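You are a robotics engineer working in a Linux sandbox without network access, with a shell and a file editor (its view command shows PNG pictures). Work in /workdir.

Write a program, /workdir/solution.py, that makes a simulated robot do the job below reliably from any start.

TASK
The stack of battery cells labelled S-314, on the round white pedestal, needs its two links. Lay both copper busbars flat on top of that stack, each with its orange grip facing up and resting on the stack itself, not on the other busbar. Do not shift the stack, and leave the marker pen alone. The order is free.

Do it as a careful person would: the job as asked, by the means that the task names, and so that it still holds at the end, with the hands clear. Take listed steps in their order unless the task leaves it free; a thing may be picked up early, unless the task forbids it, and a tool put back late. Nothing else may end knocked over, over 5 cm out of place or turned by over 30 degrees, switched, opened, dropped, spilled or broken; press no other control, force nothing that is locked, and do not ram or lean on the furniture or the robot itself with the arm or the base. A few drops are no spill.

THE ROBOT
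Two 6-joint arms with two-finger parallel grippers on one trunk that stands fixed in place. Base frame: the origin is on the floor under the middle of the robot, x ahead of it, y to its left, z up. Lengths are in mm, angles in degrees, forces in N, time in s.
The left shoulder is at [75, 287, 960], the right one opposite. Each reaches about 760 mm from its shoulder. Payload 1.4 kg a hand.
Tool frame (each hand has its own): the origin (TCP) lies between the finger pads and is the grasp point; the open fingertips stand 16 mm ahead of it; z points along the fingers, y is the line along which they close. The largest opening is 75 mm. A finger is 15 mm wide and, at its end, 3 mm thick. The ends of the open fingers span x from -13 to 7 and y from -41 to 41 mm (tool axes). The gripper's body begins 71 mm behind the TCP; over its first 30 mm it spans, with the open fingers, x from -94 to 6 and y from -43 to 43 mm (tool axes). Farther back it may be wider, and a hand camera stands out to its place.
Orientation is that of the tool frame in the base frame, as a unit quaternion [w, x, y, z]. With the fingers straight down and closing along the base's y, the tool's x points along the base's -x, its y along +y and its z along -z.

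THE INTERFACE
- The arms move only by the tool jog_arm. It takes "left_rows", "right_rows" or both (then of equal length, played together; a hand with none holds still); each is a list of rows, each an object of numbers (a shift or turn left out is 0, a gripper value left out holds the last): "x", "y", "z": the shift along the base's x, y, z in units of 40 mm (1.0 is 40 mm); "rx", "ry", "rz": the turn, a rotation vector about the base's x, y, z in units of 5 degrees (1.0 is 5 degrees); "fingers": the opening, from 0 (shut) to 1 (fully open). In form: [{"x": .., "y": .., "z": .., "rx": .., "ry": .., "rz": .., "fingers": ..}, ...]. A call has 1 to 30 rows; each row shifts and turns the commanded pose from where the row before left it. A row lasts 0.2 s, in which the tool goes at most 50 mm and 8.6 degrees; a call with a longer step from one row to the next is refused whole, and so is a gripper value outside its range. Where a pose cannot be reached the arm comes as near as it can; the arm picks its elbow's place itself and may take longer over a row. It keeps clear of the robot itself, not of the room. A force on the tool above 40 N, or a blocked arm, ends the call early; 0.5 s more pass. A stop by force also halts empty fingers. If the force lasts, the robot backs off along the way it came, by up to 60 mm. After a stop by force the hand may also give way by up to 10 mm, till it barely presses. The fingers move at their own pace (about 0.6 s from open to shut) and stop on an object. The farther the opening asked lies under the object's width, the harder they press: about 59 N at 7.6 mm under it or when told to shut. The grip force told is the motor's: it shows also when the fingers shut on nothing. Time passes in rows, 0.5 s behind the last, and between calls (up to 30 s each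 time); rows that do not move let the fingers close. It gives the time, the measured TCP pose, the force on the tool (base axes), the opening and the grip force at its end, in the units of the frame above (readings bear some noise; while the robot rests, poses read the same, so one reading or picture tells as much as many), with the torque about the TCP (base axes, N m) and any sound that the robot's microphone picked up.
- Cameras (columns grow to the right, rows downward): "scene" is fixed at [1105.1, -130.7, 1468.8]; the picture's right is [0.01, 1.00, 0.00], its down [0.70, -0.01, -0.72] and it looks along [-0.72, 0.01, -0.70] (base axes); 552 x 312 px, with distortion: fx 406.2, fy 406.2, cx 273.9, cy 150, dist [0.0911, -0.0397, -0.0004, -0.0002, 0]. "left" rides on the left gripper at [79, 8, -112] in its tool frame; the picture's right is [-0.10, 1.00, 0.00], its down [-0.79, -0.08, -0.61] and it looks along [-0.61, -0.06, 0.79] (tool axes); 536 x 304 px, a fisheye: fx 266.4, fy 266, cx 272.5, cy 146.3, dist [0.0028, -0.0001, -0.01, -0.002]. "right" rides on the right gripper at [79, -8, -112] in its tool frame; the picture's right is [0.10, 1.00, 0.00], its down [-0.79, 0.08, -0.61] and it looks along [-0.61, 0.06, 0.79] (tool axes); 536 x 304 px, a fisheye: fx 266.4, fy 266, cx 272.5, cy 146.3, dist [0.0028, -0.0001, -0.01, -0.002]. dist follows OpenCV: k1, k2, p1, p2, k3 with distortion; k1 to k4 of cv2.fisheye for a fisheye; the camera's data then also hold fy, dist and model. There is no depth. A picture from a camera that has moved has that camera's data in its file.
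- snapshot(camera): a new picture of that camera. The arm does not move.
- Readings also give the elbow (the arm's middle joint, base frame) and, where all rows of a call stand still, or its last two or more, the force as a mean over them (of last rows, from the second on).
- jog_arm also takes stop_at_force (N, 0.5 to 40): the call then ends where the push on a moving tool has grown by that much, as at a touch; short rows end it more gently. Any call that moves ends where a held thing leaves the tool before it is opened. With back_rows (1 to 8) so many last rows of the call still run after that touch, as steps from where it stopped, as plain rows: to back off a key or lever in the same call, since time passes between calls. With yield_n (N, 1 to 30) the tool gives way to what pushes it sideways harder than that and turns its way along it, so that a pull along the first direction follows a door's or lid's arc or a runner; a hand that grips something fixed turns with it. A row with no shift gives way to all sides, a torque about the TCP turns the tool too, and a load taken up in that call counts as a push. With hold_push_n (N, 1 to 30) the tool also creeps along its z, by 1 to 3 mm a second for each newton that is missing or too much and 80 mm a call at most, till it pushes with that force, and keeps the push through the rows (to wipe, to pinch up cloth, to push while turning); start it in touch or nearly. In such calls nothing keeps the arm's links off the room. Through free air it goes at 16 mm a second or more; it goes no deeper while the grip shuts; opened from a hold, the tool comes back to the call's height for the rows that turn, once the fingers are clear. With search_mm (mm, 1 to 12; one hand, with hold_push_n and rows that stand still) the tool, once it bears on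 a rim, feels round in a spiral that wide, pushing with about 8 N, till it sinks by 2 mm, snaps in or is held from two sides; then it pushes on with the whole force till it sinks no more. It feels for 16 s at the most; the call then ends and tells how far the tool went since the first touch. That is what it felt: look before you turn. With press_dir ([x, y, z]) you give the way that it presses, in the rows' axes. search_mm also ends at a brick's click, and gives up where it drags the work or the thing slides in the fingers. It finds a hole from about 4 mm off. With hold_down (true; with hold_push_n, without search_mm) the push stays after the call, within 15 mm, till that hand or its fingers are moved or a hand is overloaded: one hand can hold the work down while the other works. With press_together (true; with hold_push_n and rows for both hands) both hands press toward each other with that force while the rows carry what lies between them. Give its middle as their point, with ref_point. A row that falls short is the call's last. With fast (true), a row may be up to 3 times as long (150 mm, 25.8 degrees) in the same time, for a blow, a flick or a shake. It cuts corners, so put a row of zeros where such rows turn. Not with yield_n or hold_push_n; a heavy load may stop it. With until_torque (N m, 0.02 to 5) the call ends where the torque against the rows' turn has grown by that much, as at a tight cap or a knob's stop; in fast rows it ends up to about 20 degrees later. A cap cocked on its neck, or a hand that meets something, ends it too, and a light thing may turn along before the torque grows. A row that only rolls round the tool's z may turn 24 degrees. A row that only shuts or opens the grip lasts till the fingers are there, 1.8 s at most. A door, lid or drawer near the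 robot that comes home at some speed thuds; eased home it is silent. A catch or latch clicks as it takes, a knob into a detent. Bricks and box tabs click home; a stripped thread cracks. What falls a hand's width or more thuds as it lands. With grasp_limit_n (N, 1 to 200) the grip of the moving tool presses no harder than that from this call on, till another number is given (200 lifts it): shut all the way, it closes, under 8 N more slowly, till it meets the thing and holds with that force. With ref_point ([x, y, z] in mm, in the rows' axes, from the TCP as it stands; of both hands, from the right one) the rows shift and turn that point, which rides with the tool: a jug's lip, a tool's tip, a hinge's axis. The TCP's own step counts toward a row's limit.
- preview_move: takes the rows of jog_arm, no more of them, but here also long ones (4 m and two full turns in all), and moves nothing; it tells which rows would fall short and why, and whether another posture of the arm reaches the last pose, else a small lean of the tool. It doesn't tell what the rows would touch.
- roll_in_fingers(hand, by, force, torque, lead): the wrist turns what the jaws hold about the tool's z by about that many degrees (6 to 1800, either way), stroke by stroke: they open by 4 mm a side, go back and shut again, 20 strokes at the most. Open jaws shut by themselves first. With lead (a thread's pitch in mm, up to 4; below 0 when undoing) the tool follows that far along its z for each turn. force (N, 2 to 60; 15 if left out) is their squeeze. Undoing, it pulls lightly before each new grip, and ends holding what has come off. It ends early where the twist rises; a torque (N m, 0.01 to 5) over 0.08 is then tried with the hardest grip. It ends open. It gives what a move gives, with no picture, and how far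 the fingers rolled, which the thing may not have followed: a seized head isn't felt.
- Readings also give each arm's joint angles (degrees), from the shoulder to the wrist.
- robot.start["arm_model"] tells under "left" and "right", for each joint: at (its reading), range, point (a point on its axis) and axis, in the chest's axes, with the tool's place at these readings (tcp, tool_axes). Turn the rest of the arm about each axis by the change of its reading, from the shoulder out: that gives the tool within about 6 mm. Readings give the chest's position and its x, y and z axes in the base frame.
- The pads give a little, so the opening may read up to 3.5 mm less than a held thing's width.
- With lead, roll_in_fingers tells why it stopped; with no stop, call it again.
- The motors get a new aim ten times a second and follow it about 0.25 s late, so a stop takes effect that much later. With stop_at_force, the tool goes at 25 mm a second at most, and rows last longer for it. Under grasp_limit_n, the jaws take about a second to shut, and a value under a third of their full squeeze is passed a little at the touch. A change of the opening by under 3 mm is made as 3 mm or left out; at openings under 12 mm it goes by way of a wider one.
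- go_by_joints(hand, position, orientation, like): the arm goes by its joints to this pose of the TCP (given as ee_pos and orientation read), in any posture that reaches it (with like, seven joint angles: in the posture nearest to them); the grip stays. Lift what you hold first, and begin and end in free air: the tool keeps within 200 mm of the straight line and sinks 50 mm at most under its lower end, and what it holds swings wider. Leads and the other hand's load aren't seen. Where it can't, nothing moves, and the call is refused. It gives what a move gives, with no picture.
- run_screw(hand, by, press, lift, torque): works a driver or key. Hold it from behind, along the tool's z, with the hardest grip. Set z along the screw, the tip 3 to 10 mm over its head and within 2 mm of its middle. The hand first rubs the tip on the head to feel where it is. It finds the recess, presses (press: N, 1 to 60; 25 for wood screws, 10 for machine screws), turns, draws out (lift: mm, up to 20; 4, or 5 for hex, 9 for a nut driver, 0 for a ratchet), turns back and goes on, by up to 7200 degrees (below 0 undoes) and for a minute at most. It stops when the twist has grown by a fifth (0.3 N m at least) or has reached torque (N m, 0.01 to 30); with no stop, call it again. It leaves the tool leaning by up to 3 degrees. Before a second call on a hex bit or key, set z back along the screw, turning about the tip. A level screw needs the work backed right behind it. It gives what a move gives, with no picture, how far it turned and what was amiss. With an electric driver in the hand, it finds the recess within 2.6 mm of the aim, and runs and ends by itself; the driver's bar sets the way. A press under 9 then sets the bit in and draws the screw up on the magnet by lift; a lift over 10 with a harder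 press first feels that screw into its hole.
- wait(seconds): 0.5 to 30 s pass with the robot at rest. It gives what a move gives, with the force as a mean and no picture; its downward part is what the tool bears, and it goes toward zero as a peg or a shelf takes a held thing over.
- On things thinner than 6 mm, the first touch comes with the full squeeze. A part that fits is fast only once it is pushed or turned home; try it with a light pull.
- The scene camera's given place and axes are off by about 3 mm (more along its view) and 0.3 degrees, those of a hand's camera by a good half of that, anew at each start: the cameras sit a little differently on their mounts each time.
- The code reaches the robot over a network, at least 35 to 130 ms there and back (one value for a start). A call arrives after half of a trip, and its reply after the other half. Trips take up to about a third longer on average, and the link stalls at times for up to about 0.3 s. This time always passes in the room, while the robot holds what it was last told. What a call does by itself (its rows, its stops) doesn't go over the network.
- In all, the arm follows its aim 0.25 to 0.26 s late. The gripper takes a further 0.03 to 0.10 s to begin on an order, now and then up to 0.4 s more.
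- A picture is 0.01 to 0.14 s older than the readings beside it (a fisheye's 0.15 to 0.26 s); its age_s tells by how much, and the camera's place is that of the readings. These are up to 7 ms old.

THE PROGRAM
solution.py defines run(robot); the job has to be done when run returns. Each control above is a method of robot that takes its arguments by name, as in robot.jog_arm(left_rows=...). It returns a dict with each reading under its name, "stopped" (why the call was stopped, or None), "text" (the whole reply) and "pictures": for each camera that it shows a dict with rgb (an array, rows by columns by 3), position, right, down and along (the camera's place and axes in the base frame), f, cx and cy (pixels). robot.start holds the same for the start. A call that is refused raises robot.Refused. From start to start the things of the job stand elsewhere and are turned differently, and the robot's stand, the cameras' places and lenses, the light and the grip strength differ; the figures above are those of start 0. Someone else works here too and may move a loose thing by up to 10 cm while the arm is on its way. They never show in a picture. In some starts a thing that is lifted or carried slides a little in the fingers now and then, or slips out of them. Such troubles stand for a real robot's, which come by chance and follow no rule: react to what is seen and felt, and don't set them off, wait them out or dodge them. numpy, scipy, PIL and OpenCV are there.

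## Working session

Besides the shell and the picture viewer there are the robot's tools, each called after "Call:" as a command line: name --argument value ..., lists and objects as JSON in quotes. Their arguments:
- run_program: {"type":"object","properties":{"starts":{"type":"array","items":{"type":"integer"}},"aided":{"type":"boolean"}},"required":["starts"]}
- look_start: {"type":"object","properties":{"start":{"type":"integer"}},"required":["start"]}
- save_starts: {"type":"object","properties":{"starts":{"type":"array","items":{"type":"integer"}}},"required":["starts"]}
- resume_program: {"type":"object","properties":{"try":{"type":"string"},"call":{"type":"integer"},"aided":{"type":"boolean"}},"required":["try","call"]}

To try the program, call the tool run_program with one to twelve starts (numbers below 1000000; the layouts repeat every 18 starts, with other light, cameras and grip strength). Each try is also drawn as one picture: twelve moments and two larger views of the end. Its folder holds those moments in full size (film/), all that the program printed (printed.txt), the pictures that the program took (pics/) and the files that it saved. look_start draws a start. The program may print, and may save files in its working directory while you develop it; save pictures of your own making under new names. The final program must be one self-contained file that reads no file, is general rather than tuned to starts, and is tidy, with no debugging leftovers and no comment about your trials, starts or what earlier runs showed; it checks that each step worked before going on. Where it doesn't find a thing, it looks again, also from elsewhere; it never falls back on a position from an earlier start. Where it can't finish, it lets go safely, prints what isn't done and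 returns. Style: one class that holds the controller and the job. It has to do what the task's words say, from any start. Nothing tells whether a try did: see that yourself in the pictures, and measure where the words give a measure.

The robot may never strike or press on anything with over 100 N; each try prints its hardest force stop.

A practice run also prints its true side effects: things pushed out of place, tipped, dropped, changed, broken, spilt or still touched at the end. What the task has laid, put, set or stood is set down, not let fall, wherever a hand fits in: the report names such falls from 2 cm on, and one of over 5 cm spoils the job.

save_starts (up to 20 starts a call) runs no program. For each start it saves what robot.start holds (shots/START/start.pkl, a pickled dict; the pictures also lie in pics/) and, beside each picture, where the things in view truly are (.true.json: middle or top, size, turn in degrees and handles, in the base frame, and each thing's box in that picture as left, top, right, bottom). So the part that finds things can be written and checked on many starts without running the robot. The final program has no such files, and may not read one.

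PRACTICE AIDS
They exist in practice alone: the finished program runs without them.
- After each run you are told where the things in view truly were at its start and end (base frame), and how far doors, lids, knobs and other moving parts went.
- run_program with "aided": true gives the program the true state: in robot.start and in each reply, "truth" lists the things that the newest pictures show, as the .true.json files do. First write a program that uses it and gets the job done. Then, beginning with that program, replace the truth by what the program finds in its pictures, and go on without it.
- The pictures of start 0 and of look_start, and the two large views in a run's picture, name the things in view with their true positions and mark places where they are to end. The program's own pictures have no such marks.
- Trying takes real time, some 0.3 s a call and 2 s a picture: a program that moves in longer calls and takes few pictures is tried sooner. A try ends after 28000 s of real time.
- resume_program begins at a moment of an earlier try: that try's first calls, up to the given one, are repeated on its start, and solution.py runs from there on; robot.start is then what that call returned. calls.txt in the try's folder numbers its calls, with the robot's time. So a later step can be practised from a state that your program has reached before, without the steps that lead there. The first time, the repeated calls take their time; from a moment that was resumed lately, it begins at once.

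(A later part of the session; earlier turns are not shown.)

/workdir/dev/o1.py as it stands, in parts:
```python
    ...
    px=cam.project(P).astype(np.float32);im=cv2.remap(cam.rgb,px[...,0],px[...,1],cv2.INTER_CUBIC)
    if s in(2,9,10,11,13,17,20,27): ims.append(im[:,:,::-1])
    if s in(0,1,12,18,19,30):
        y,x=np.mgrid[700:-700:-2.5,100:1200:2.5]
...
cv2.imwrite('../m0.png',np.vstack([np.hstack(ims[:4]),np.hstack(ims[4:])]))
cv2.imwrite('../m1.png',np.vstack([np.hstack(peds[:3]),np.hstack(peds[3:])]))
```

View /workdir/m0.png

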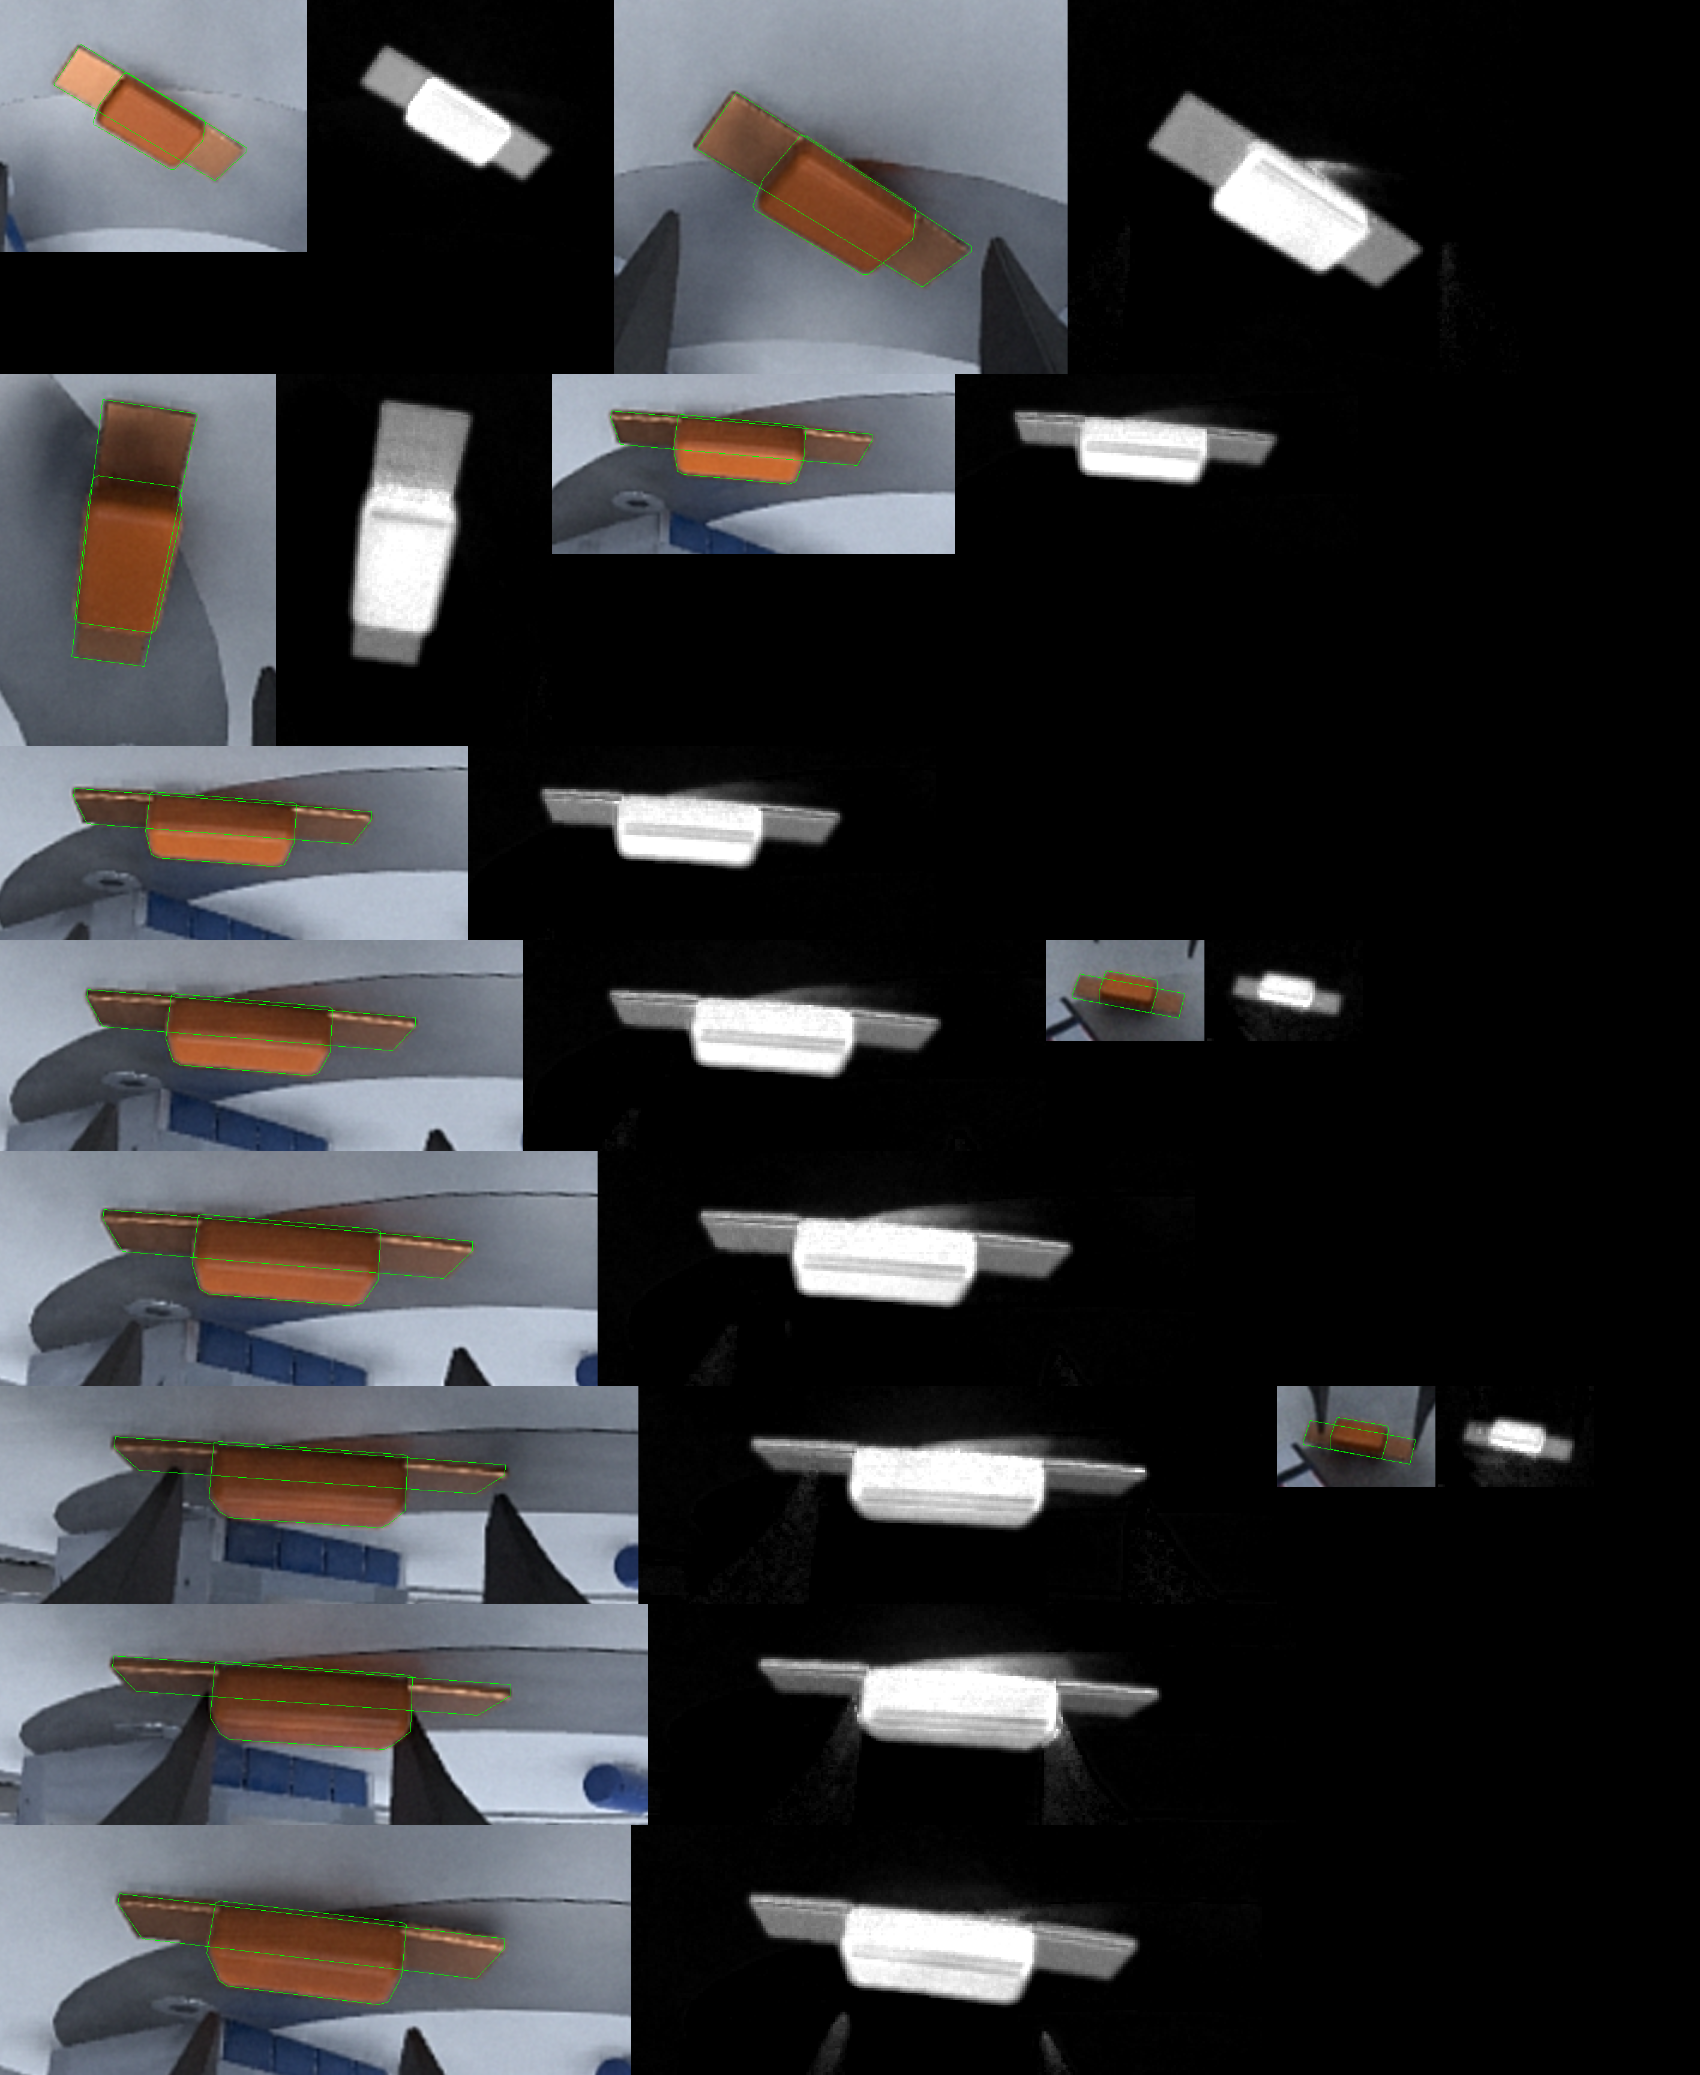

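View /workdir/m1.png

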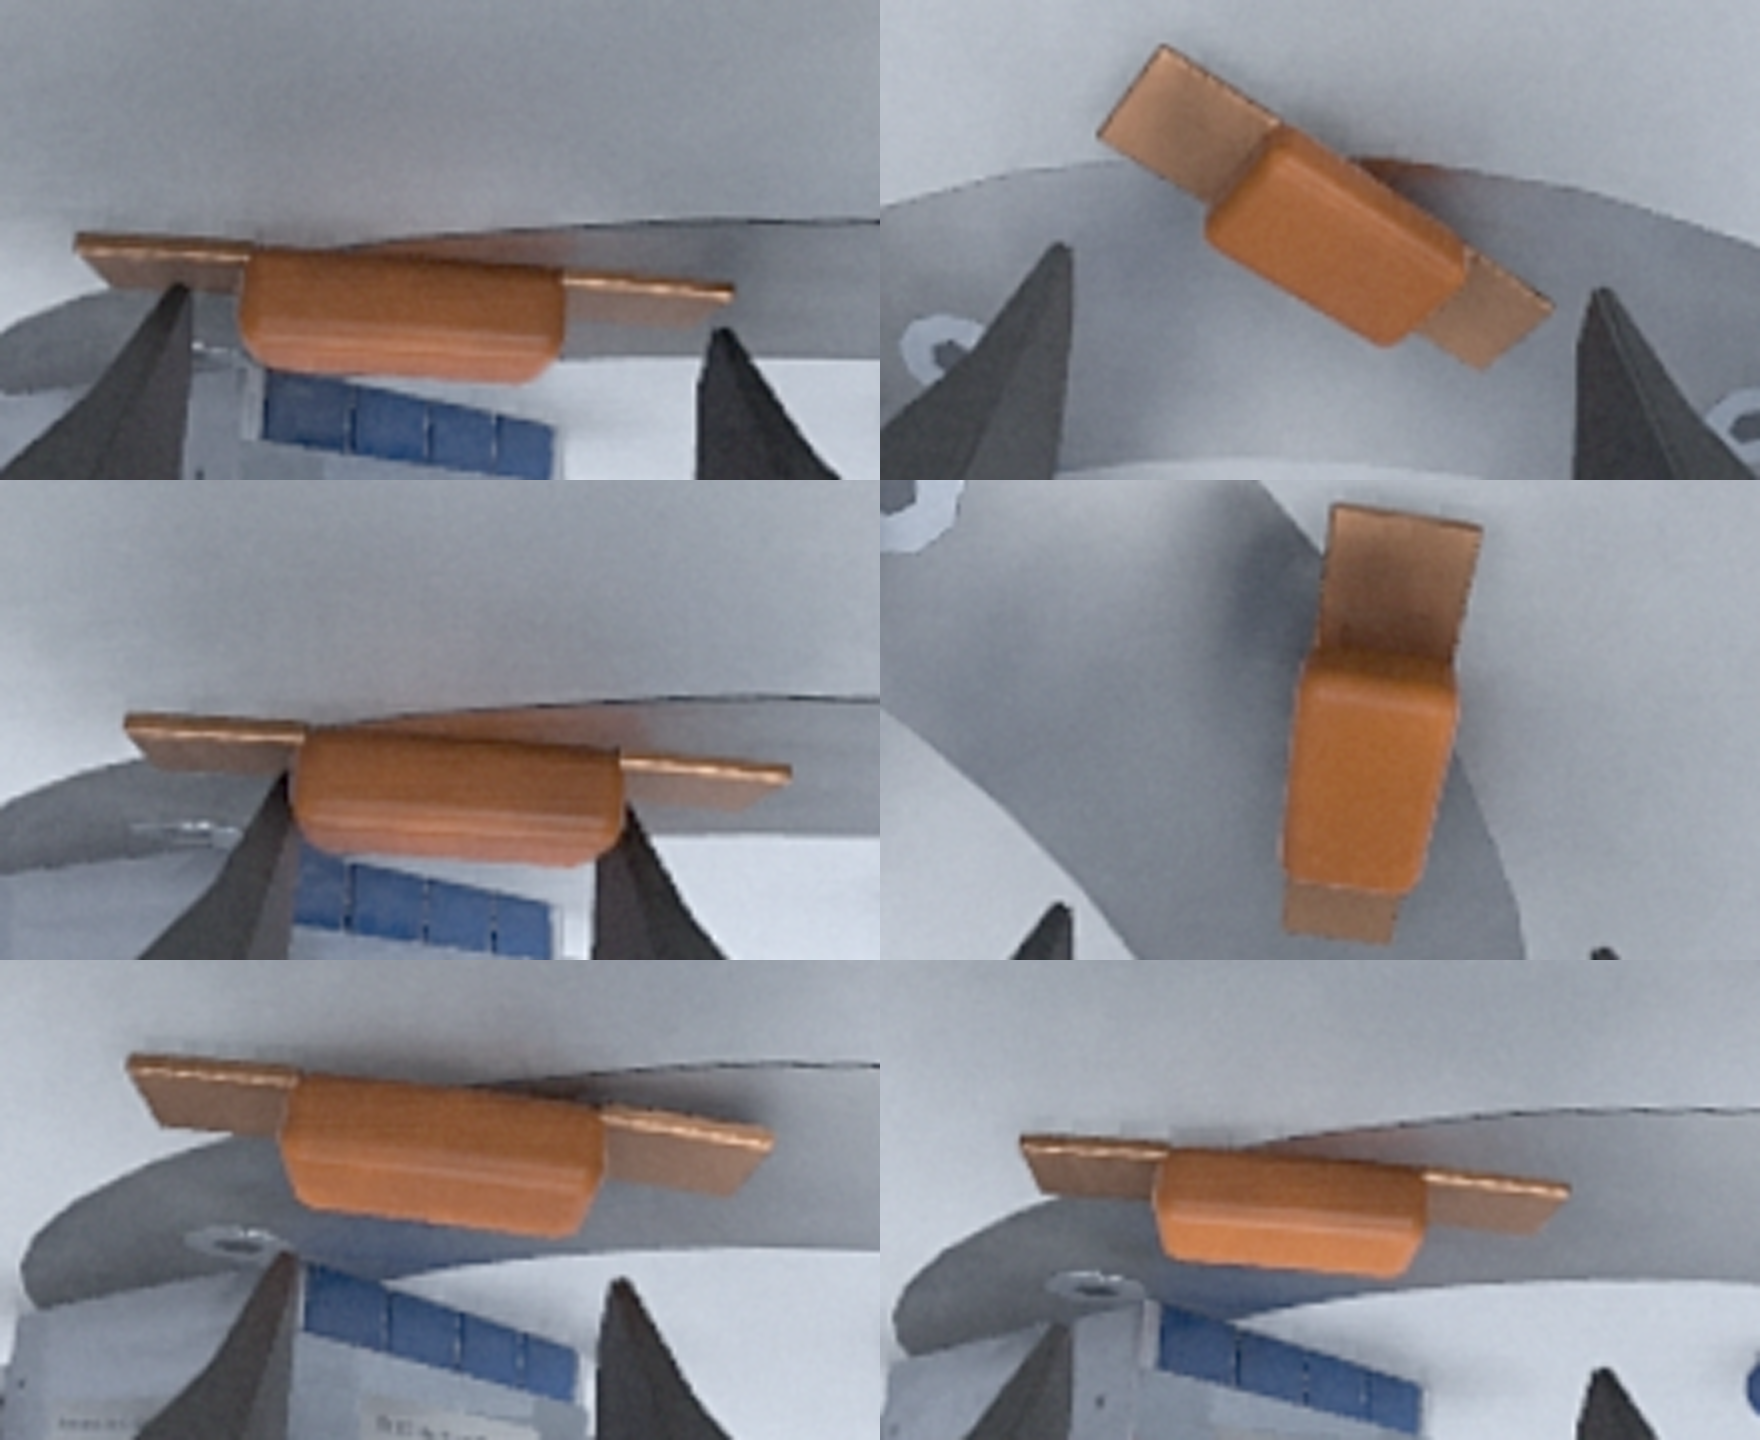

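```bash
cd /workdir/dev; sed -i 's/ims.append(im\[:,:,::-1\])/ims.append(im[:,:,::-1].copy())/; s/    if s>=18: print.*//; s/if s in(0,1,12,18,19,30)/if s in(1,12,23,26)/' o1.py; sed -i 's/np.vstack(\[np.hstack(peds\[:3\]),np.hstack(peds\[3:\])\])/np.hstack(peds)/' o1.py; python3 o1.py && python3 -c "
import cv2,numpy as np
a=cv2.imread('../m0.png');b=cv2.imread('../m1.png');b=cv2.resize(b,(a.shape[1],b.shape[0]*a.shape[1]//b.shape[1]));cv2.imwrite('../m2.png',np.vstack([a,b]))"
```

```text
(no output)
```

View /workdir/m2.png

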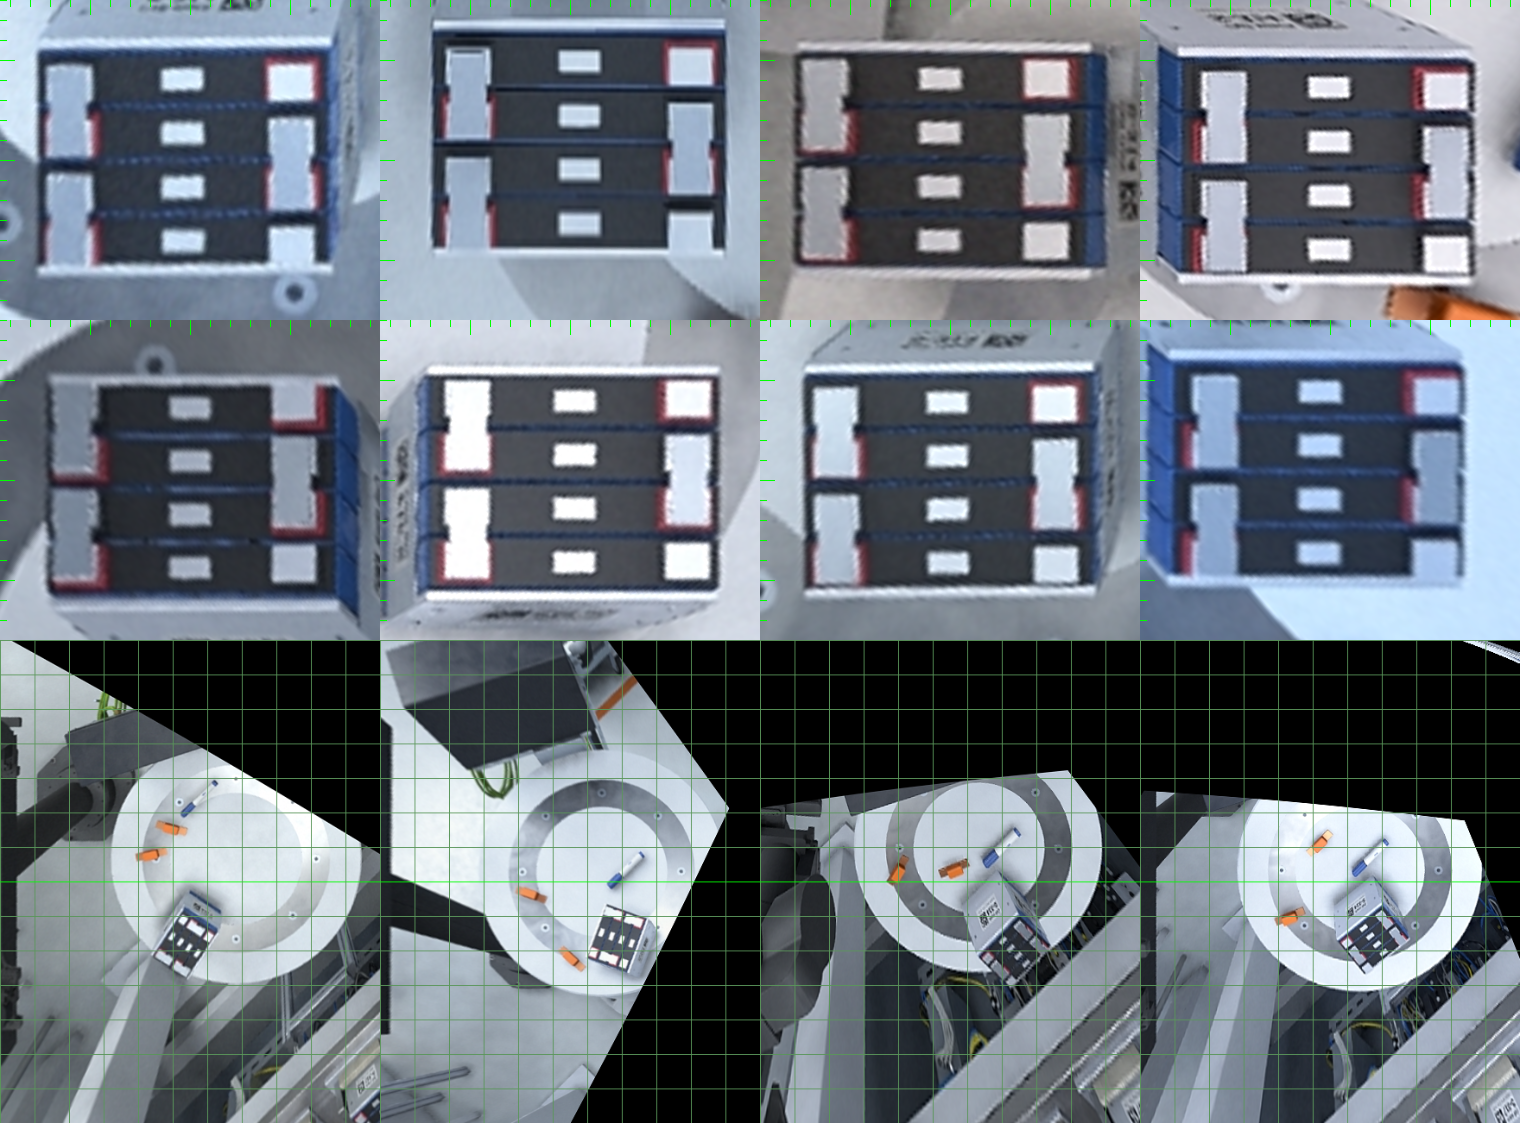

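```bash
mkdir -p /workdir/src; cd /workdir/src; cat > 0_head.py <<'E'
"""Lay both copper busbars flat, grip up, on the cell stack on the pedestal.

The scene camera finds the pedestal, the stack, the busbars and the pen; the
hand cameras guide each grasp.  The stack can stand at the very end of the
arms' reach, so the hand works leaning forward, and a busbar that the placing
arm cannot take well is first set down where it can.

Lengths are in mm and angles in degrees.  A busbar's pose is that of the middle
of its underside, with x along it and z through its grip.
"""
from types import SimpleNamespace as Record

import cv2
import numpy as np
from scipy.spatial.transform import Rotation

HANDS = ("left", "right")
UP = np.array([0.0, 0.0, 1.0])

# The work.
PEDESTAL_Z = 770.0
PEDESTAL_RINGS = (187.0, 265.0, 358.0)      # steel ring inside, outside, rim
STACK_Z = 864.0
STACK_HALF = np.array([75.0, 60.0])
PATTERN_Z = 863.0                           # height of the top's markings
BAR_HALF = np.array([45.0, 12.5])
GRIP_HALF = np.array([22.0, 12.5])
BAR_HEIGHT = 14.0
TAB_HEIGHT = 2.5

# The arms.  Joints: swing, shoulder, elbow, wrist pitch, wrist yaw, roll.
FOOT = {"left": np.array([60.0, 300.0, 960.0]), "right": np.array([60.0, -300.0, 960.0])}
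SHOULDER_OUT, UPPER_ARM, FOREARM, FOREARM_KINK, WRIST_LINK = 20.0, 264.0, 252.24, 13.76, 74.0
WRIST_TO_TCP = np.array([44.0, 0.0, 166.3])
JOINT_LOW = np.array([-120.0, -60.0, 2.0, -85.0, -80.0, -112.0])
JOINT_HIGH = np.array([120.0, 115.0, 165.0, 86.0, 80.0, 112.0])
FINGERS_DOWN = np.diag([-1.0, 1.0, -1.0])
FINGERTIP = np.array([7.0, 0.0, 16.0])      # its lower corner, in the tool frame
FULL_OPENING = 75.0
E
cat > 1_geom.py <<'E'


def turn(axes, angles):
    """Rotation matrices for intrinsic turns; angles may carry leading axes."""
    angles = np.asarray(angles, float)
    lead = angles.shape if len(axes) == 1 else angles.shape[:-1]
    flat = Rotation.from_euler(axes, angles.reshape(-1, len(axes)), degrees=True)
    return flat.as_matrix().reshape(*lead, 3, 3)


def rotation_vector(R):
    return Rotation.from_matrix(R).as_rotvec(degrees=True)


def from_rotation_vector(v):
    return Rotation.from_rotvec(v, degrees=True).as_matrix()


def lean(heading, tilt):
    """Tool axes with the fingers leaning by tilt from straight down toward heading."""
    return turn("ZY", np.stack(np.broadcast_arrays(heading, -np.asarray(tilt)), -1)) @ FINGERS_DOWN


def bearing(v):
    return np.degrees(np.arctan2(v[..., 1], v[..., 0]))


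def direction(angle):
    a = np.radians(angle)
    return np.stack([np.cos(a), np.sin(a), 0 * a], -1)


def wrap(angle, period=360.0):
    return (angle + period / 2) % period - period / 2


def box(half_x, half_y, z0, z1):
    return np.array([[a * half_x, b * half_y, z] for a in (-1, 1) for b in (-1, 1) for z in (z0, z1)])


def box_distance(points, centre, yaw, half, top):
    """Signed distance of points from upright boxes that reach up to top."""
    d, e = points - centre, direction(yaw)
    u = np.abs(d[..., 0] * e[..., 0] + d[..., 1] * e[..., 1]) - half[0]
    v = np.abs(d[..., 1] * e[..., 0] - d[..., 0] * e[..., 1]) - half[1]
    w = points[..., 2] - top
    outside = np.sqrt(np.maximum(u, 0) ** 2 + np.maximum(v, 0) ** 2 + np.maximum(w, 0) ** 2)
    return outside + np.minimum(np.maximum(np.maximum(u, v), w), 0)


def inverse_kinematics(hand, p, R):
    """Joint angles for tool poses, and the shoulder-to-wrist stretch they need."""
    wrist = p - R @ WRIST_TO_TCP - FOOT[hand]
    swing = bearing(wrist)
    Q = turn("Z", -swing) @ R @ FINGERS_DOWN
    pitch = np.arctan2(-Q[..., 0, 2], Q[..., 2, 2])
    yaw = np.arcsin(np.clip(-Q[..., 1, 2], -1, 1))
    roll = np.arctan2(Q[..., 1, 0], Q[..., 1, 1])
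    out = np.hypot(wrist[..., 0], wrist[..., 1]) - SHOULDER_OUT - WRIST_LINK * np.sin(pitch)
    up = wrist[..., 2] + WRIST_LINK * np.cos(pitch)
    stretch = np.hypot(out, up)
    bend = np.arccos(np.clip((stretch ** 2 - UPPER_ARM ** 2 - FOREARM ** 2) / (2 * UPPER_ARM * FOREARM), -1, 0.9995))
    shoulder = np.arctan2(out, up) - np.arctan2(FOREARM * np.sin(bend), UPPER_ARM + FOREARM * np.cos(bend))
    shoulder, elbow, pitch = np.degrees(shoulder), np.degrees(bend) + FOREARM_KINK, np.degrees(pitch)
    joints = [swing, shoulder, elbow, 180 - pitch - shoulder - elbow, np.degrees(yaw), np.degrees(roll)]
    return np.stack(joints, -1), stretch


def forward_kinematics(hand, q):
    pitch = 180 - q[1] - q[2] - q[3]
    a = np.radians([q[1], q[1] + q[2] - FOREARM_KINK, 180 - pitch])
    links = np.array([UPPER_ARM, FOREARM, WRIST_LINK])
    wrist = FOOT[hand] + (SHOULDER_OUT + links @ np.sin(a)) * direction(q[0]) + (links @ np.cos(a)) * UP
    R = turn("Z", q[0]) @ turn("YXZ", [-pitch, q[4], q[5]]) @ FINGERS_DOWN
    return wrist + R @ WRIST_TO_TCP, R


def reachable(hand, p, R, limit):
    q, stretch = inverse_kinematics(hand, p, R)
    return (stretch <= limit) & np.all((q >= JOINT_LOW) & (q <= JOINT_HIGH), -1)
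E
cat > 2_vision.py <<'E'


def make_view(picture):
    """A picture with its camera model and a map of how orange each pixel is."""
    u, _, vt = np.linalg.svd(np.array([picture["right"], picture["down"], picture["along"]], float))
    rgb = np.ascontiguousarray(picture["rgb"])[..., :3]
    light = rgb.astype(np.float32)
    grey = light.mean(2)
    neutral = light[(grey > np.median(grey)) & (light.max(2) < 250)]
    if len(neutral) > 100:
        light /= np.median(neutral / neutral.mean(1, keepdims=True), 0)
    level = np.percentile(grey, 85)
    r, g, b = np.log(light + 0.06 * level).transpose(2, 0, 1)
    return Record(
        rgb=rgb, grey=grey, level=level, orange=np.minimum(r - b, 3 * np.minimum(r - g, g - b)), blue=b - r,
        position=np.array(picture["position"], float), axes=u @ vt,
        K=np.array([[picture["f"], 0, picture["cx"]], [0, picture.get("fy", picture["f"]), picture["cy"]], [0, 0, 1.0]]),
        dist=np.array(picture.get("dist", np.zeros(5)), float), fisheye=picture.get("model") == "fisheye")


def project(view, points):
    """Pixels of points; those the lens cannot see land far outside the picture."""
    x, y, z = np.moveaxis((points - view.position) @ view.axes.T, -1, 0)
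    k, radius = view.dist, np.hypot(x, y) + 1e-9
    angle = np.arctan2(radius, z)
    if view.fisheye:
        s = angle ** 2
        gain = angle * (1 + s * (k[0] + s * (k[1] + s * (k[2] + s * k[3])))) / radius
        u, v = x * gain, y * gain
    else:
        x, y = x / np.maximum(z, 1e-6), y / np.maximum(z, 1e-6)
        s = x * x + y * y
        gain = 1 + s * (k[0] + s * (k[1] + s * k[4]))
        u = x * gain + 2 * k[2] * x * y + k[3] * (s + 2 * x * x)
        v = y * gain + 2 * k[3] * x * y + k[2] * (s + 2 * y * y)
    pixels = np.stack([u * view.K[0, 0] + view.K[0, 2], v * view.K[1, 1] + view.K[1, 2]], -1)
    return np.where((angle < (1.35 if view.fisheye else 0.85))[..., None], pixels, -1e4)


def in_picture(view, pixels, border=0.0):
    height, width = view.grey.shape
    return np.all((pixels >= border) & (pixels <= np.array([width, height]) - 1 - border), -1)


def rays(view, pixels):
    undistort = cv2.fisheye.undistortPoints if view.fisheye else cv2.undistortPoints
    flat = undistort(np.asarray(pixels, float).reshape(-1, 1, 2), view.K, view.dist).reshape(-1, 2)
    d = np.c_[flat, np.ones(len(flat))] @ view.axes
    return d / np.linalg.norm(d, axis=1, keepdims=True)


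def on_plane(view, pixels, z):
    """Where the rays of these pixels meet the level plane z."""
    d = rays(view, pixels)
    return view.position + d * ((z - view.position[2]) / np.minimum(d[:, 2], -1e-3))[:, None]


def sample(view, image, points):
    """The image's values at a 2-D array of points, and which of them are in view."""
    pixels = project(view, points).astype(np.float32)
    values = cv2.remap(image.astype(np.float32), pixels, None, cv2.INTER_LINEAR, borderMode=cv2.BORDER_REPLICATE)
    return values, in_picture(view, pixels)


def level_grid(centre, half, cell, z):
    steps = np.arange(-half, half + cell / 2, cell)
    x, y = np.meshgrid(centre[0] + steps, centre[1] + steps)
    return np.stack([x, y, np.full_like(x, z)], -1)


def outline_mask(view, points):
    """The pixels that the convex hull of these points covers."""
    mask = np.zeros(view.grey.shape, np.uint8)
    pixels = project(view, points)
    pixels = pixels[pixels[:, 0] > -1e3]
    if len(pixels) > 2:
        cv2.fillConvexPoly(mask, cv2.convexHull(np.round(pixels).astype(np.int32)), 1)
    return mask > 0


def minimise(residuals, x, steps, rounds):
    """Damped Gauss-Newton with finite differences; gives the solution and its cost."""
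    r, damping = residuals(x), 1e-3
    for _ in range(rounds):
        J = np.stack([residuals(x + d) - r for d in np.diag(steps)], 1)
        H, g = J.T @ J, J.T @ r
        for _ in range(5):
            move = -np.linalg.solve(H + np.diag(damping * np.diag(H) + 1e-9), g)
            trial = residuals(x + move * steps)
            if trial @ trial < r @ r:
                x, r, damping = x + move * steps, trial, damping / 5
                break
            damping *= 8
        else:
            break
        if np.abs(move).max() < 0.2:
            break
    return x, float(r @ r)


def find_pedestal(view):
    """The middle of the pedestal: edges vote for it at the radii of its circles."""
    cell = 4.0
    grid = level_grid((700.0, 0.0), 700.0, cell, PEDESTAL_Z)
    image, seen = sample(view, np.log(view.grey + 10), grid)
    image = cv2.GaussianBlur(image, (0, 0), 1.2)
    gx, gy = cv2.Sobel(image, cv2.CV_32F, 1, 0), cv2.Sobel(image, cv2.CV_32F, 0, 1)
    strength = np.hypot(gx, gy) * cv2.erode(seen.astype(np.uint8), np.ones((7, 7)))
    rows, cols = np.nonzero(strength > 0.12)
    normal = np.c_[gx[rows, cols], gy[rows, cols]] / strength[rows, cols, None]
    score = np.ones_like(image)
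    for radius, signs in zip(PEDESTAL_RINGS, ((1,), (-1,), (1, -1))):
        votes = np.zeros_like(image)
        for sign in signs:
            at = np.round(np.c_[cols, rows] + sign * normal * radius / cell).astype(int)
            at = at[np.all((at >= 0) & (at < len(image)), 1)]
            np.add.at(votes, (at[:, 1], at[:, 0]), 1)
        score *= cv2.GaussianBlur(votes, (0, 0), 2.0) + 0.2
    best = np.unravel_index(np.argmax(score), score.shape)
    return grid[best] if score[best] > 5 else None


def stack_pattern(u, v, soft):
    """Brightness (0 to 1) of the stack's top: terminals, links and vents on black."""
    def patch(cu, cv, half_u, half_v):
        return 0.5 - 0.5 * np.tanh(np.maximum(np.abs(u - cu) - half_u, np.abs(v - cv) - half_v) / soft)
    patches = [(0, cv, 10.5, 6) for cv in (-40.5, -13.5, 13.5, 40.5)]
    patches += [(-55.5, -27, 11, 23), (-55.5, 27, 11, 23), (55.5, 0, 11, 23), (55.5, -40.5, 11, 9.5), (55.5, 40.5, 11, 9.5)]
    return np.max([patch(*p) for p in patches], 0)


def stack_image(view):
    """Brightness for matching the stack's top, and the pixels no busbar covers."""
    uncovered = cv2.dilate((view.orange > 0.3).astype(np.uint8), np.ones((3, 3))) == 0
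    return np.minimum(view.rgb.min(2), 0.8 * view.level).astype(np.float32), uncovered


def fit_stack(view, p, yaw):
    """Refine the stack's place and turn; the result's score is a correlation."""
    image, uncovered = stack_image(view)
    u, v = np.meshgrid(np.arange(-70, 70.1, 2.0), np.arange(-50, 50.1, 2.0))
    flat = np.stack([u, v, 0 * u], -1)
    origin = np.array([p[0], p[1], PATTERN_Z])

    def points(x):
        return origin + [x[0], x[1], 0] + flat @ turn("Z", yaw + x[2]).T

    def normalised(a):
        a = a - a.mean()
        return a / (np.linalg.norm(a) + 1e-9)

    x, cost = np.zeros(3), 2.0
    for blur, soft in ((1.5, 4.0), (0.6, 2.0)):
        free, seen = sample(view, uncovered, points(x))
        use = seen & (free > 0.5)
        if use.mean() < 0.3:
            return None
        smooth, wanted = cv2.GaussianBlur(image, (0, 0), blur), normalised(stack_pattern(u, v, soft)[use])
        x, cost = minimise(lambda x: normalised(sample(view, smooth, points(x))[0][use]) - wanted, x, np.full(3, 0.4), 12)
    return Record(p=np.array([p[0] + x[0], p[1] + x[1], STACK_Z]), yaw=wrap(yaw + x[2]), score=1 - cost / 2)


def find_stack(view, centre, radius):
    """Search a level picture of the top's height for the stack's pattern."""
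    cell, half = 4.0, 22
    grid = level_grid(centre, radius + half * cell, cell, PATTERN_Z)
    image, uncovered = stack_image(view)
    image, seen = sample(view, cv2.GaussianBlur(image, (0, 0), 0.8), grid)
    seen = (seen & (sample(view, uncovered, grid)[0] > 0.5)).astype(np.float32)
    image = image / view.level * seen
    inner = grid[half:-half, half:-half]
    allowed = np.linalg.norm(inner[..., :2] - centre[:2], axis=-1) <= radius
    offsets = level_grid((0.0, 0.0), half * cell, cell, 0.0)
    found = []
    for yaw in range(0, 360, 6):
        u, v, _ = np.moveaxis(offsets @ turn("Z", yaw), -1, 0)
        inside = ((np.abs(u) < 72) & (np.abs(v) < 52)).astype(np.float32)
        pattern = stack_pattern(u, v, 3.5).astype(np.float32) * inside
        n, a, aa, b, bb, ab = (cv2.matchTemplate(i, k, cv2.TM_CCORR) for i, k in (
            (seen, inside), (image, inside), (image ** 2, inside), (seen, pattern), (seen, pattern ** 2), (image, pattern)))
        n = np.maximum(n, 1)
        score = (ab - a * b / n) / np.sqrt(np.maximum((aa - a * a / n) * (bb - b * b / n), 0) + 1)
        score *= allowed * np.clip(n / inside.sum() / 0.6, 0, 1)
        best = np.unravel_index(np.argmax(score), score.shape)
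        found.append((score[best], yaw, inner[best]))
    fits = [fit_stack(view, p, yaw) for _, yaw, p in sorted(found, key=lambda f: -f[0])[:5]]
    return max((f for f in fits if f is not None and f.score > 0.7), key=lambda f: f.score, default=None)


def stack_mask(view, stack):
    return outline_mask(view, stack.p + box(*STACK_HALF, PEDESTAL_Z - STACK_Z, 1) @ turn("Z", stack.yaw).T)


def find_pen(view, pedestal, stack):
    """Points along the marker pen, from its blue cap and, if seen, its blue end."""
    blue = cv2.GaussianBlur(view.blue, (0, 0), 0.7) > 0.4
    blue &= cv2.dilate(stack_mask(view, stack).astype(np.uint8), np.ones((7, 7))) == 0
    count, labels = cv2.connectedComponents(blue.astype(np.uint8))
    blobs = [on_plane(view, np.argwhere(labels == i)[:, ::-1], PEDESTAL_Z + 10) for i in range(1, count)]
    blobs = [b for b in blobs if len(b) >= 5 and np.linalg.norm(b.mean(0) - pedestal) < PEDESTAL_RINGS[2] - 25]
    if not blobs:
        return None
    cap, *others = sorted(blobs, key=len, reverse=True)
    middle = cap.mean(0)
    for other in others:
        to_end = other.mean(0) - middle
        if 80 < np.linalg.norm(to_end) < 130:
            return middle + np.linspace(-0.15, 1, 12)[:, None] * to_end
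    along = np.linalg.svd(cap - middle, full_matrices=False)[2][0]
    return middle + np.linspace(-105, 105, 21)[:, None] * along


PLATE_SHAPE = box(*BAR_HALF, 0, TAB_HEIGHT)
GRIP_SHAPE = np.vstack([box(*GRIP_HALF - (0, 1.2), 0, BAR_HEIGHT - 1.5), box(*GRIP_HALF - (1.2, 0), 0, BAR_HEIGHT - 1.5),
                        box(*GRIP_HALF - 2.5, 0, BAR_HEIGHT)])


def fit_bar(view, p, R, slack, hidden=None):
    """Fit a busbar's outline to the orange pixels, starting from the pose p, R.

    slack tells how far each of three shifts and three turns (base axes) may
    be expected to go; zero holds it.  Pixels in hidden count only if orange.
    """
    slack = np.asarray(slack, float)
    free = slack > 0
    region = outline_mask(view, p + box(66, 34, -14, 28) @ R.T)
    size = view.K[0, 0] / np.linalg.norm(p - view.position)
    core = view.orange[region & (view.orange > 0.6)]
    if len(core) < 60 * size ** 2:
        return None
    strength = np.percentile(core, 70)
    ahead = (p - view.position) / np.linalg.norm(p - view.position)
    side = np.cross(ahead, view.axes[1])
    side /= np.linalg.norm(side)
    facing = np.array([side, np.cross(ahead, side), ahead])

    def flatten(vectors):
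        c = vectors @ facing.T
        return (c[:, :2] / c[:, 2:] * view.K[0, 0]).astype(np.float32)

    def pose(x):
        full = np.zeros(6)
        full[free] = x
        return p + full[:3], from_rotation_vector(full[3:]) @ R

    def cover(corners, soft):
        hull = cv2.convexHull(flatten(corners - view.position))[:, 0]
        edge = np.roll(hull, -1, 0) - hull
        normal = edge[:, ::-1] * np.float32([1, -1]) / (np.linalg.norm(edge, axis=1, keepdims=True) + 1e-9)
        return 0.5 - 0.5 * np.tanh((normal @ spots.T - (normal * hull).sum(1)[:, None]).max(0) / soft)

    def differences(x, soft):
        at, axes = pose(x)
        grip = cover(at + GRIP_SHAPE @ axes.T, soft)
        whole = np.maximum(grip, cover(at + PLATE_SHAPE @ axes.T, soft))
        return np.r_[(whole - is_bar) * counts, (grip - is_grip) * counts]

    x = np.zeros(free.sum())
    for soft in (max(4 * size, 2.0), max(1.5 * size, 1.2), 0.8):
        stride = max(1, int(soft / 1.5), int(size / 1.2))
        rows, cols = (stride * i for i in np.nonzero(region[::stride, ::stride]))
        spots = flatten(rays(view, np.c_[cols, rows]))
        value = view.orange[rows, cols] / strength
        is_bar, is_grip = np.clip((value - 0.08) / 0.2, 0, 1), np.clip((value - 0.5) / 0.3, 0, 1)
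        counts = np.ones(len(rows)) if hidden is None else 1.0 - (hidden[rows, cols] & (is_bar < 0.5))
        prior = 2.0 * np.sqrt(size) / stride / slack[free]
        x, cost = minimise(lambda x: np.r_[differences(x, soft), prior * x], x, np.full(len(x), 0.2), 10)
    at, axes = pose(x)
    area = is_bar.sum() + is_grip.sum()
    whole_area = len(rows) and (cover(at + PLATE_SHAPE @ axes.T, soft) * counts).sum() * stride ** 2
    full_area = cv2.contourArea(cv2.convexHull(flatten(at + PLATE_SHAPE @ axes.T - view.position)))
    return Record(p=at, R=axes, yaw=float(bearing(axes[:, 0])), misfit=cost / max(area, 1.0),
                  seen=whole_area / max(full_area, 1.0))
E
cd ../dev; cat > t1.py <<'E'
import sys,pickle,json,time
exec(''.join(open(f'../src/{n}.py').read() for n in('0_head','1_geom','2_vision')))
np.set_printoptions(precision=1,suppress=True,linewidth=160)
for s in map(int,sys.argv[1:]):
    d=pickle.load(open(f'../shots/{s}/start.pkl','rb'));v=make_view(d['pictures']['scene'])
    T=json.load(open(f'../shots/{s}/pics/000_scene.true.json'))['things'];t=[x for x in T if 'stack' in x['name']][0]
    t0=time.time();ped=find_pedestal(v);st=find_stack(v,ped,330);t1=time.time()
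    pen=find_pen(v,ped,st)
    o=f'{s} ped {ped[:2]} st {st.p[:2]-t["centre"][:2]} {wrap(st.yaw-t["yaw"]):.1f} {st.score:.2f} pen {None if pen is None else (len(pen),pen.mean(0)[:2].round())}'
    for b in T:
        if 'bus' in b['name']:
            P=np.array(b['centre'])-[0,0,7];f=fit_bar(v,P+[4,-4,0],turn('Z',b['yaw']+15),[30,30,0,0,0,60],stack_mask(v,st))
            o+=' | None' if f is None else f' | {f.p[:2]-P[:2]} {wrap(f.yaw-b["yaw"]):.1f} {f.misfit:.2f} {f.seen:.2f}'
    print(o,f'{t1-t0:.1f} {time.time()-t1:.1f}')
E
python3 t1.py $(seq 0 35) | sed 's/array//g'
```

```text
0 ped [736.  32.] st [-4.2 -3.7] -0.2 0.95 pen (12, ([665.,  95.])) | [-3.8 -3.8] -0.8 0.09 1.00 | [-4.4 -2.7] 0.3 0.08 1.17 0.5 0.0
1 ped [780.  64.] st [ 2.5 -5.6] 0.3 0.95 pen (12, ([677., 245.])) | [ 2.1 -4.1] 1.1 0.12 1.03 | [ 2.3 -3.7] 0.6 0.08 1.07 0.5 0.0
2 ped [776.  -8.] st [ 0.1 -4.7] -0.0 0.95 pen (21, ([637., 143.])) | [-1.5 -5.8] 0.1 0.12 1.03 | [-0.5 -5.5] 1.3 0.09 1.14 0.5 0.0
3 ped [764.   4.] st [-10.3   0.4] -0.4 0.94 pen (12, ([696., 150.])) | [-14.1   2.2] 0.4 0.11 1.03 | [-13.8   4.5] -1.2 0.21 1.07 0.5 0.0
4 ped [776.  -4.] st [-0.3 -3.4] -0.2 0.96 pen (21, ([808., -22.])) | [-1.5 -2.5] -1.2 0.08 0.92 | [-1.1 -2.7] -0.3 0.09 1.05 0.4 0.0
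5 ped [740. 108.] st [-1.4  2.4] -0.6 0.96 pen (21, ([770.,  89.])) | [-1.9  3.9] -0.5 0.06 1.11 | [-3.   4.5] -1.1 0.07 1.03 0.4 0.0
6 ped [740.  40.] st [1.8 1.5] -0.4 0.97 pen (12, ([649.,  81.])) | [1.4 2.5] -0.7 0.08 1.03 | [1.4 2.3] 0.3 0.09 1.04 0.3 0.0
7 ped [744. 176.] st [0.8 2.3] -0.3 0.93 pen (12, ([692., 259.])) | [0.4 2. ] 1.6 0.08 1.00 | [0.4 0.8] -0.4 0.31 1.09 0.3 0.0
8 ped [736.  36.] st [-0.3  0. ] 0.3 0.95 pen (21, ([738.,  49.])) | [-2.   0.7] -1.1 0.08 1.01 | [-4.1  3.4] -0.2 0.09 1.17 0.3 0.0
9 ped [784.  72.] st [8.6 1. ] 0.3 0.94 pen (12, ([797., 220.])) | [6.9 1.5] -1.0 0.21 1.06 | [7.1 2. ] 0.0 0.27 1.09 0.3 0.0
10 ped [732.  32.] st [-5.4 -4.5] 0.2 0.97 pen (21, ([742.,   8.])) | [-6.2 -4.4] -0.4 0.07 1.14 | [-6.7 -3.7] -0.2 0.11 1.13 0.3 0.0
11 ped [736.  36.] st [-5.3 -0. ] 0.3 0.92 pen (12, ([640.,  75.])) | [-6.2  0.5] 2.1 0.08 0.99 | [-7.5  2.5] -0.0 0.08 1.04 0.5 0.0
12 ped [740.  28.] st [-1.6 -3.8] -0.0 0.97 pen (12, ([816.,  28.])) | [-3.  -5.3] 0.2 0.08 1.08 | [-2.7 -5.7] 0.2 0.10 1.02 0.5 0.0
13 ped [740.  36.] st [-3.1  2. ] -0.3 0.91 pen (12, ([666., 100.])) | [-2.3 -1.1] 0.7 0.09 1.03 | [-1.4 -1.3] -1.0 0.11 1.12 0.6 0.1
14 ped [808.  40.] st [-1.9  0.9] 0.1 0.94 pen (21, ([703.,  73.])) | [-3.3  1.8] -0.8 0.08 1.10 | [-3.2  1.6] 0.4 0.08 1.18 0.5 0.1
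15 ped [740.  36.] st [0.2 1. ] 0.5 0.96 pen (21, ([627.,  58.])) | [-1.7 -0.1] 0.2 0.08 1.05 | [-2. -1.] -0.3 0.09 1.10 0.5 0.0
16 ped [736.  36.] st [-6.3 -0.1] 0.1 0.94 pen (21, ([721., 208.])) | [-6.9  0.5] 1.2 0.11 1.05 | [-6.9  0.4] 1.1 0.08 1.08 0.5 0.1
17 ped [740.  36.] st [-3.3 -0.1] 0.1 0.96 pen (12, ([660., 189.])) | [-3.3 -0.2] -0.7 0.06 1.07 | [-4.1  0.4] -1.2 0.09 1.01 0.5 0.1
18 ped [744.  28.] st [ 1. -8.] -0.2 0.94 pen (12, ([671.,  90.])) | [ 1.2 -8.2] 1.1 0.09 1.11 | [ 1.7 -9.2] 0.2 0.11 1.16 0.6 0.0
19 ped [776.  72.] st [-0.6 -3.8] 0.4 0.96 pen (12, ([676., 245.])) | [-1. -2.] -0.9 0.07 1.08 | [-1.1 -2. ] -0.3 0.06 1.18 0.5 0.0
20 ped [772.   0.] st [-1.3 -2.3] -0.3 0.96 pen (21, ([637., 145.])) | [-0.1 -2.2] -0.0 0.11 1.02 | [-0.3 -3.8] 0.7 0.07 1.11 0.5 0.0
21 ped [768.   0.] st [-9.2  1.1] -0.4 0.96 pen (21, ([664., 115.])) | [-7.8  1.4] -0.4 0.12 1.02 | [-6.9  1.8] -1.7 0.23 1.09 0.5 0.0
22 ped [776.   4.] st [1.2 2.8] -0.2 0.97 pen (21, ([810., -15.])) | [0.4 3.3] -0.1 0.07 1.07 | [0.6 3.2] -0.4 0.09 1.04 0.5 0.0
23 ped [732.  96.] st [-11.4  -8.2] -0.6 0.90 pen (12, ([792., 111.])) | [-10.2  -9.1] -0.7 0.09 1.11 | [-10.1  -8.8] 1.3 0.08 1.08 0.6 0.1
24 ped [744.  40.] st [3.1 2.7] -0.0 0.96 pen (21, ([694., 123.])) | [3.2 2.5] -0.6 0.07 1.03 | [3.2 2.4] 0.9 0.07 1.04 0.6 0.0
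25 ped [736. 176.] st [-1.8 -2.8] 0.4 0.94 pen (21, ([653., 227.])) | [-3.9 -3. ] 1.2 0.08 1.10 | [-3.5 -3.1] 0.8 0.23 1.19 0.5 0.0
26 ped [736.  36.] st [-8.1  2.2] 0.4 0.89 pen (12, ([763.,  78.])) | [-4.   0.2] 0.1 0.07 1.01 | [-5.2 -3. ] 0.5 0.07 1.15 0.6 0.1
27 ped [776.  68.] st [ 1.4 -4.7] 0.6 0.90 pen (12, ([788., 213.])) | [-1.3 -4.7] 2.0 0.32 1.05 | [-0.7 -6.3] 0.7 0.35 1.05 0.5 0.0
28 ped [736.  36.] st [-3.3 -2.4] -0.2 0.94 pen (21, ([752.,  15.])) | [-3.1 -1.4] 0.1 0.07 1.15 | [-3.5 -0.3] -0.6 0.10 1.13 0.3 0.0
29 ped [744.  32.] st [ 1.9 -0.4] 0.3 0.96 pen (12, ([647.,  74.])) | [ 0.8 -0.6] 0.5 0.07 1.02 | [ 0.8 -1. ] -0.5 0.08 1.05 0.5 0.0
30 ped [744.  40.] st [1.7 3. ] -0.2 0.95 pen (12, ([819.,  37.])) | [0.3 3.6] 1.5 0.06 1.00 | [1.  3.2] 0.2 0.06 1.05 0.3 0.0
31 ped [740.  36.] st [-2.7  0.4] 0.4 0.95 pen (12, ([668., 100.])) | [-3.1  0.9] -0.7 0.09 1.03 | [-3.3 -0.3] 0.8 0.08 1.03 0.4 0.0
32 ped [820.  36.] st [ 7.1 -0.1] 0.3 0.96 pen (12, ([764., 117.])) | [ 8.  -0.1] 0.3 0.07 0.94 | [ 7.5 -0.9] 0.5 0.09 1.05 0.4 0.0
33 ped [744.  32.] st [ 2.6 -2.9] 0.3 0.96 pen (12, ([663.,  88.])) | [ 2.9 -2.5] 0.6 0.08 1.02 | [ 2.2 -4.1] 0.6 0.10 1.03 0.6 0.0
34 ped [744.  36.] st [1.7 0.6] 0.1 0.94 pen (21, ([735., 208.])) | [1.9 1. ] 1.0 0.08 1.09 | [1.4 2.3] 0.5 0.10 1.08 0.4 0.0
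35 ped [744.  36.] st [4.6 0.1] 0.3 0.96 pen (21, ([627., 150.])) | [ 4.3 -0.1] 0.1 0.08 1.19 | [2.9 0.2] 0.1 0.09 1.09 0.3 0.0
```

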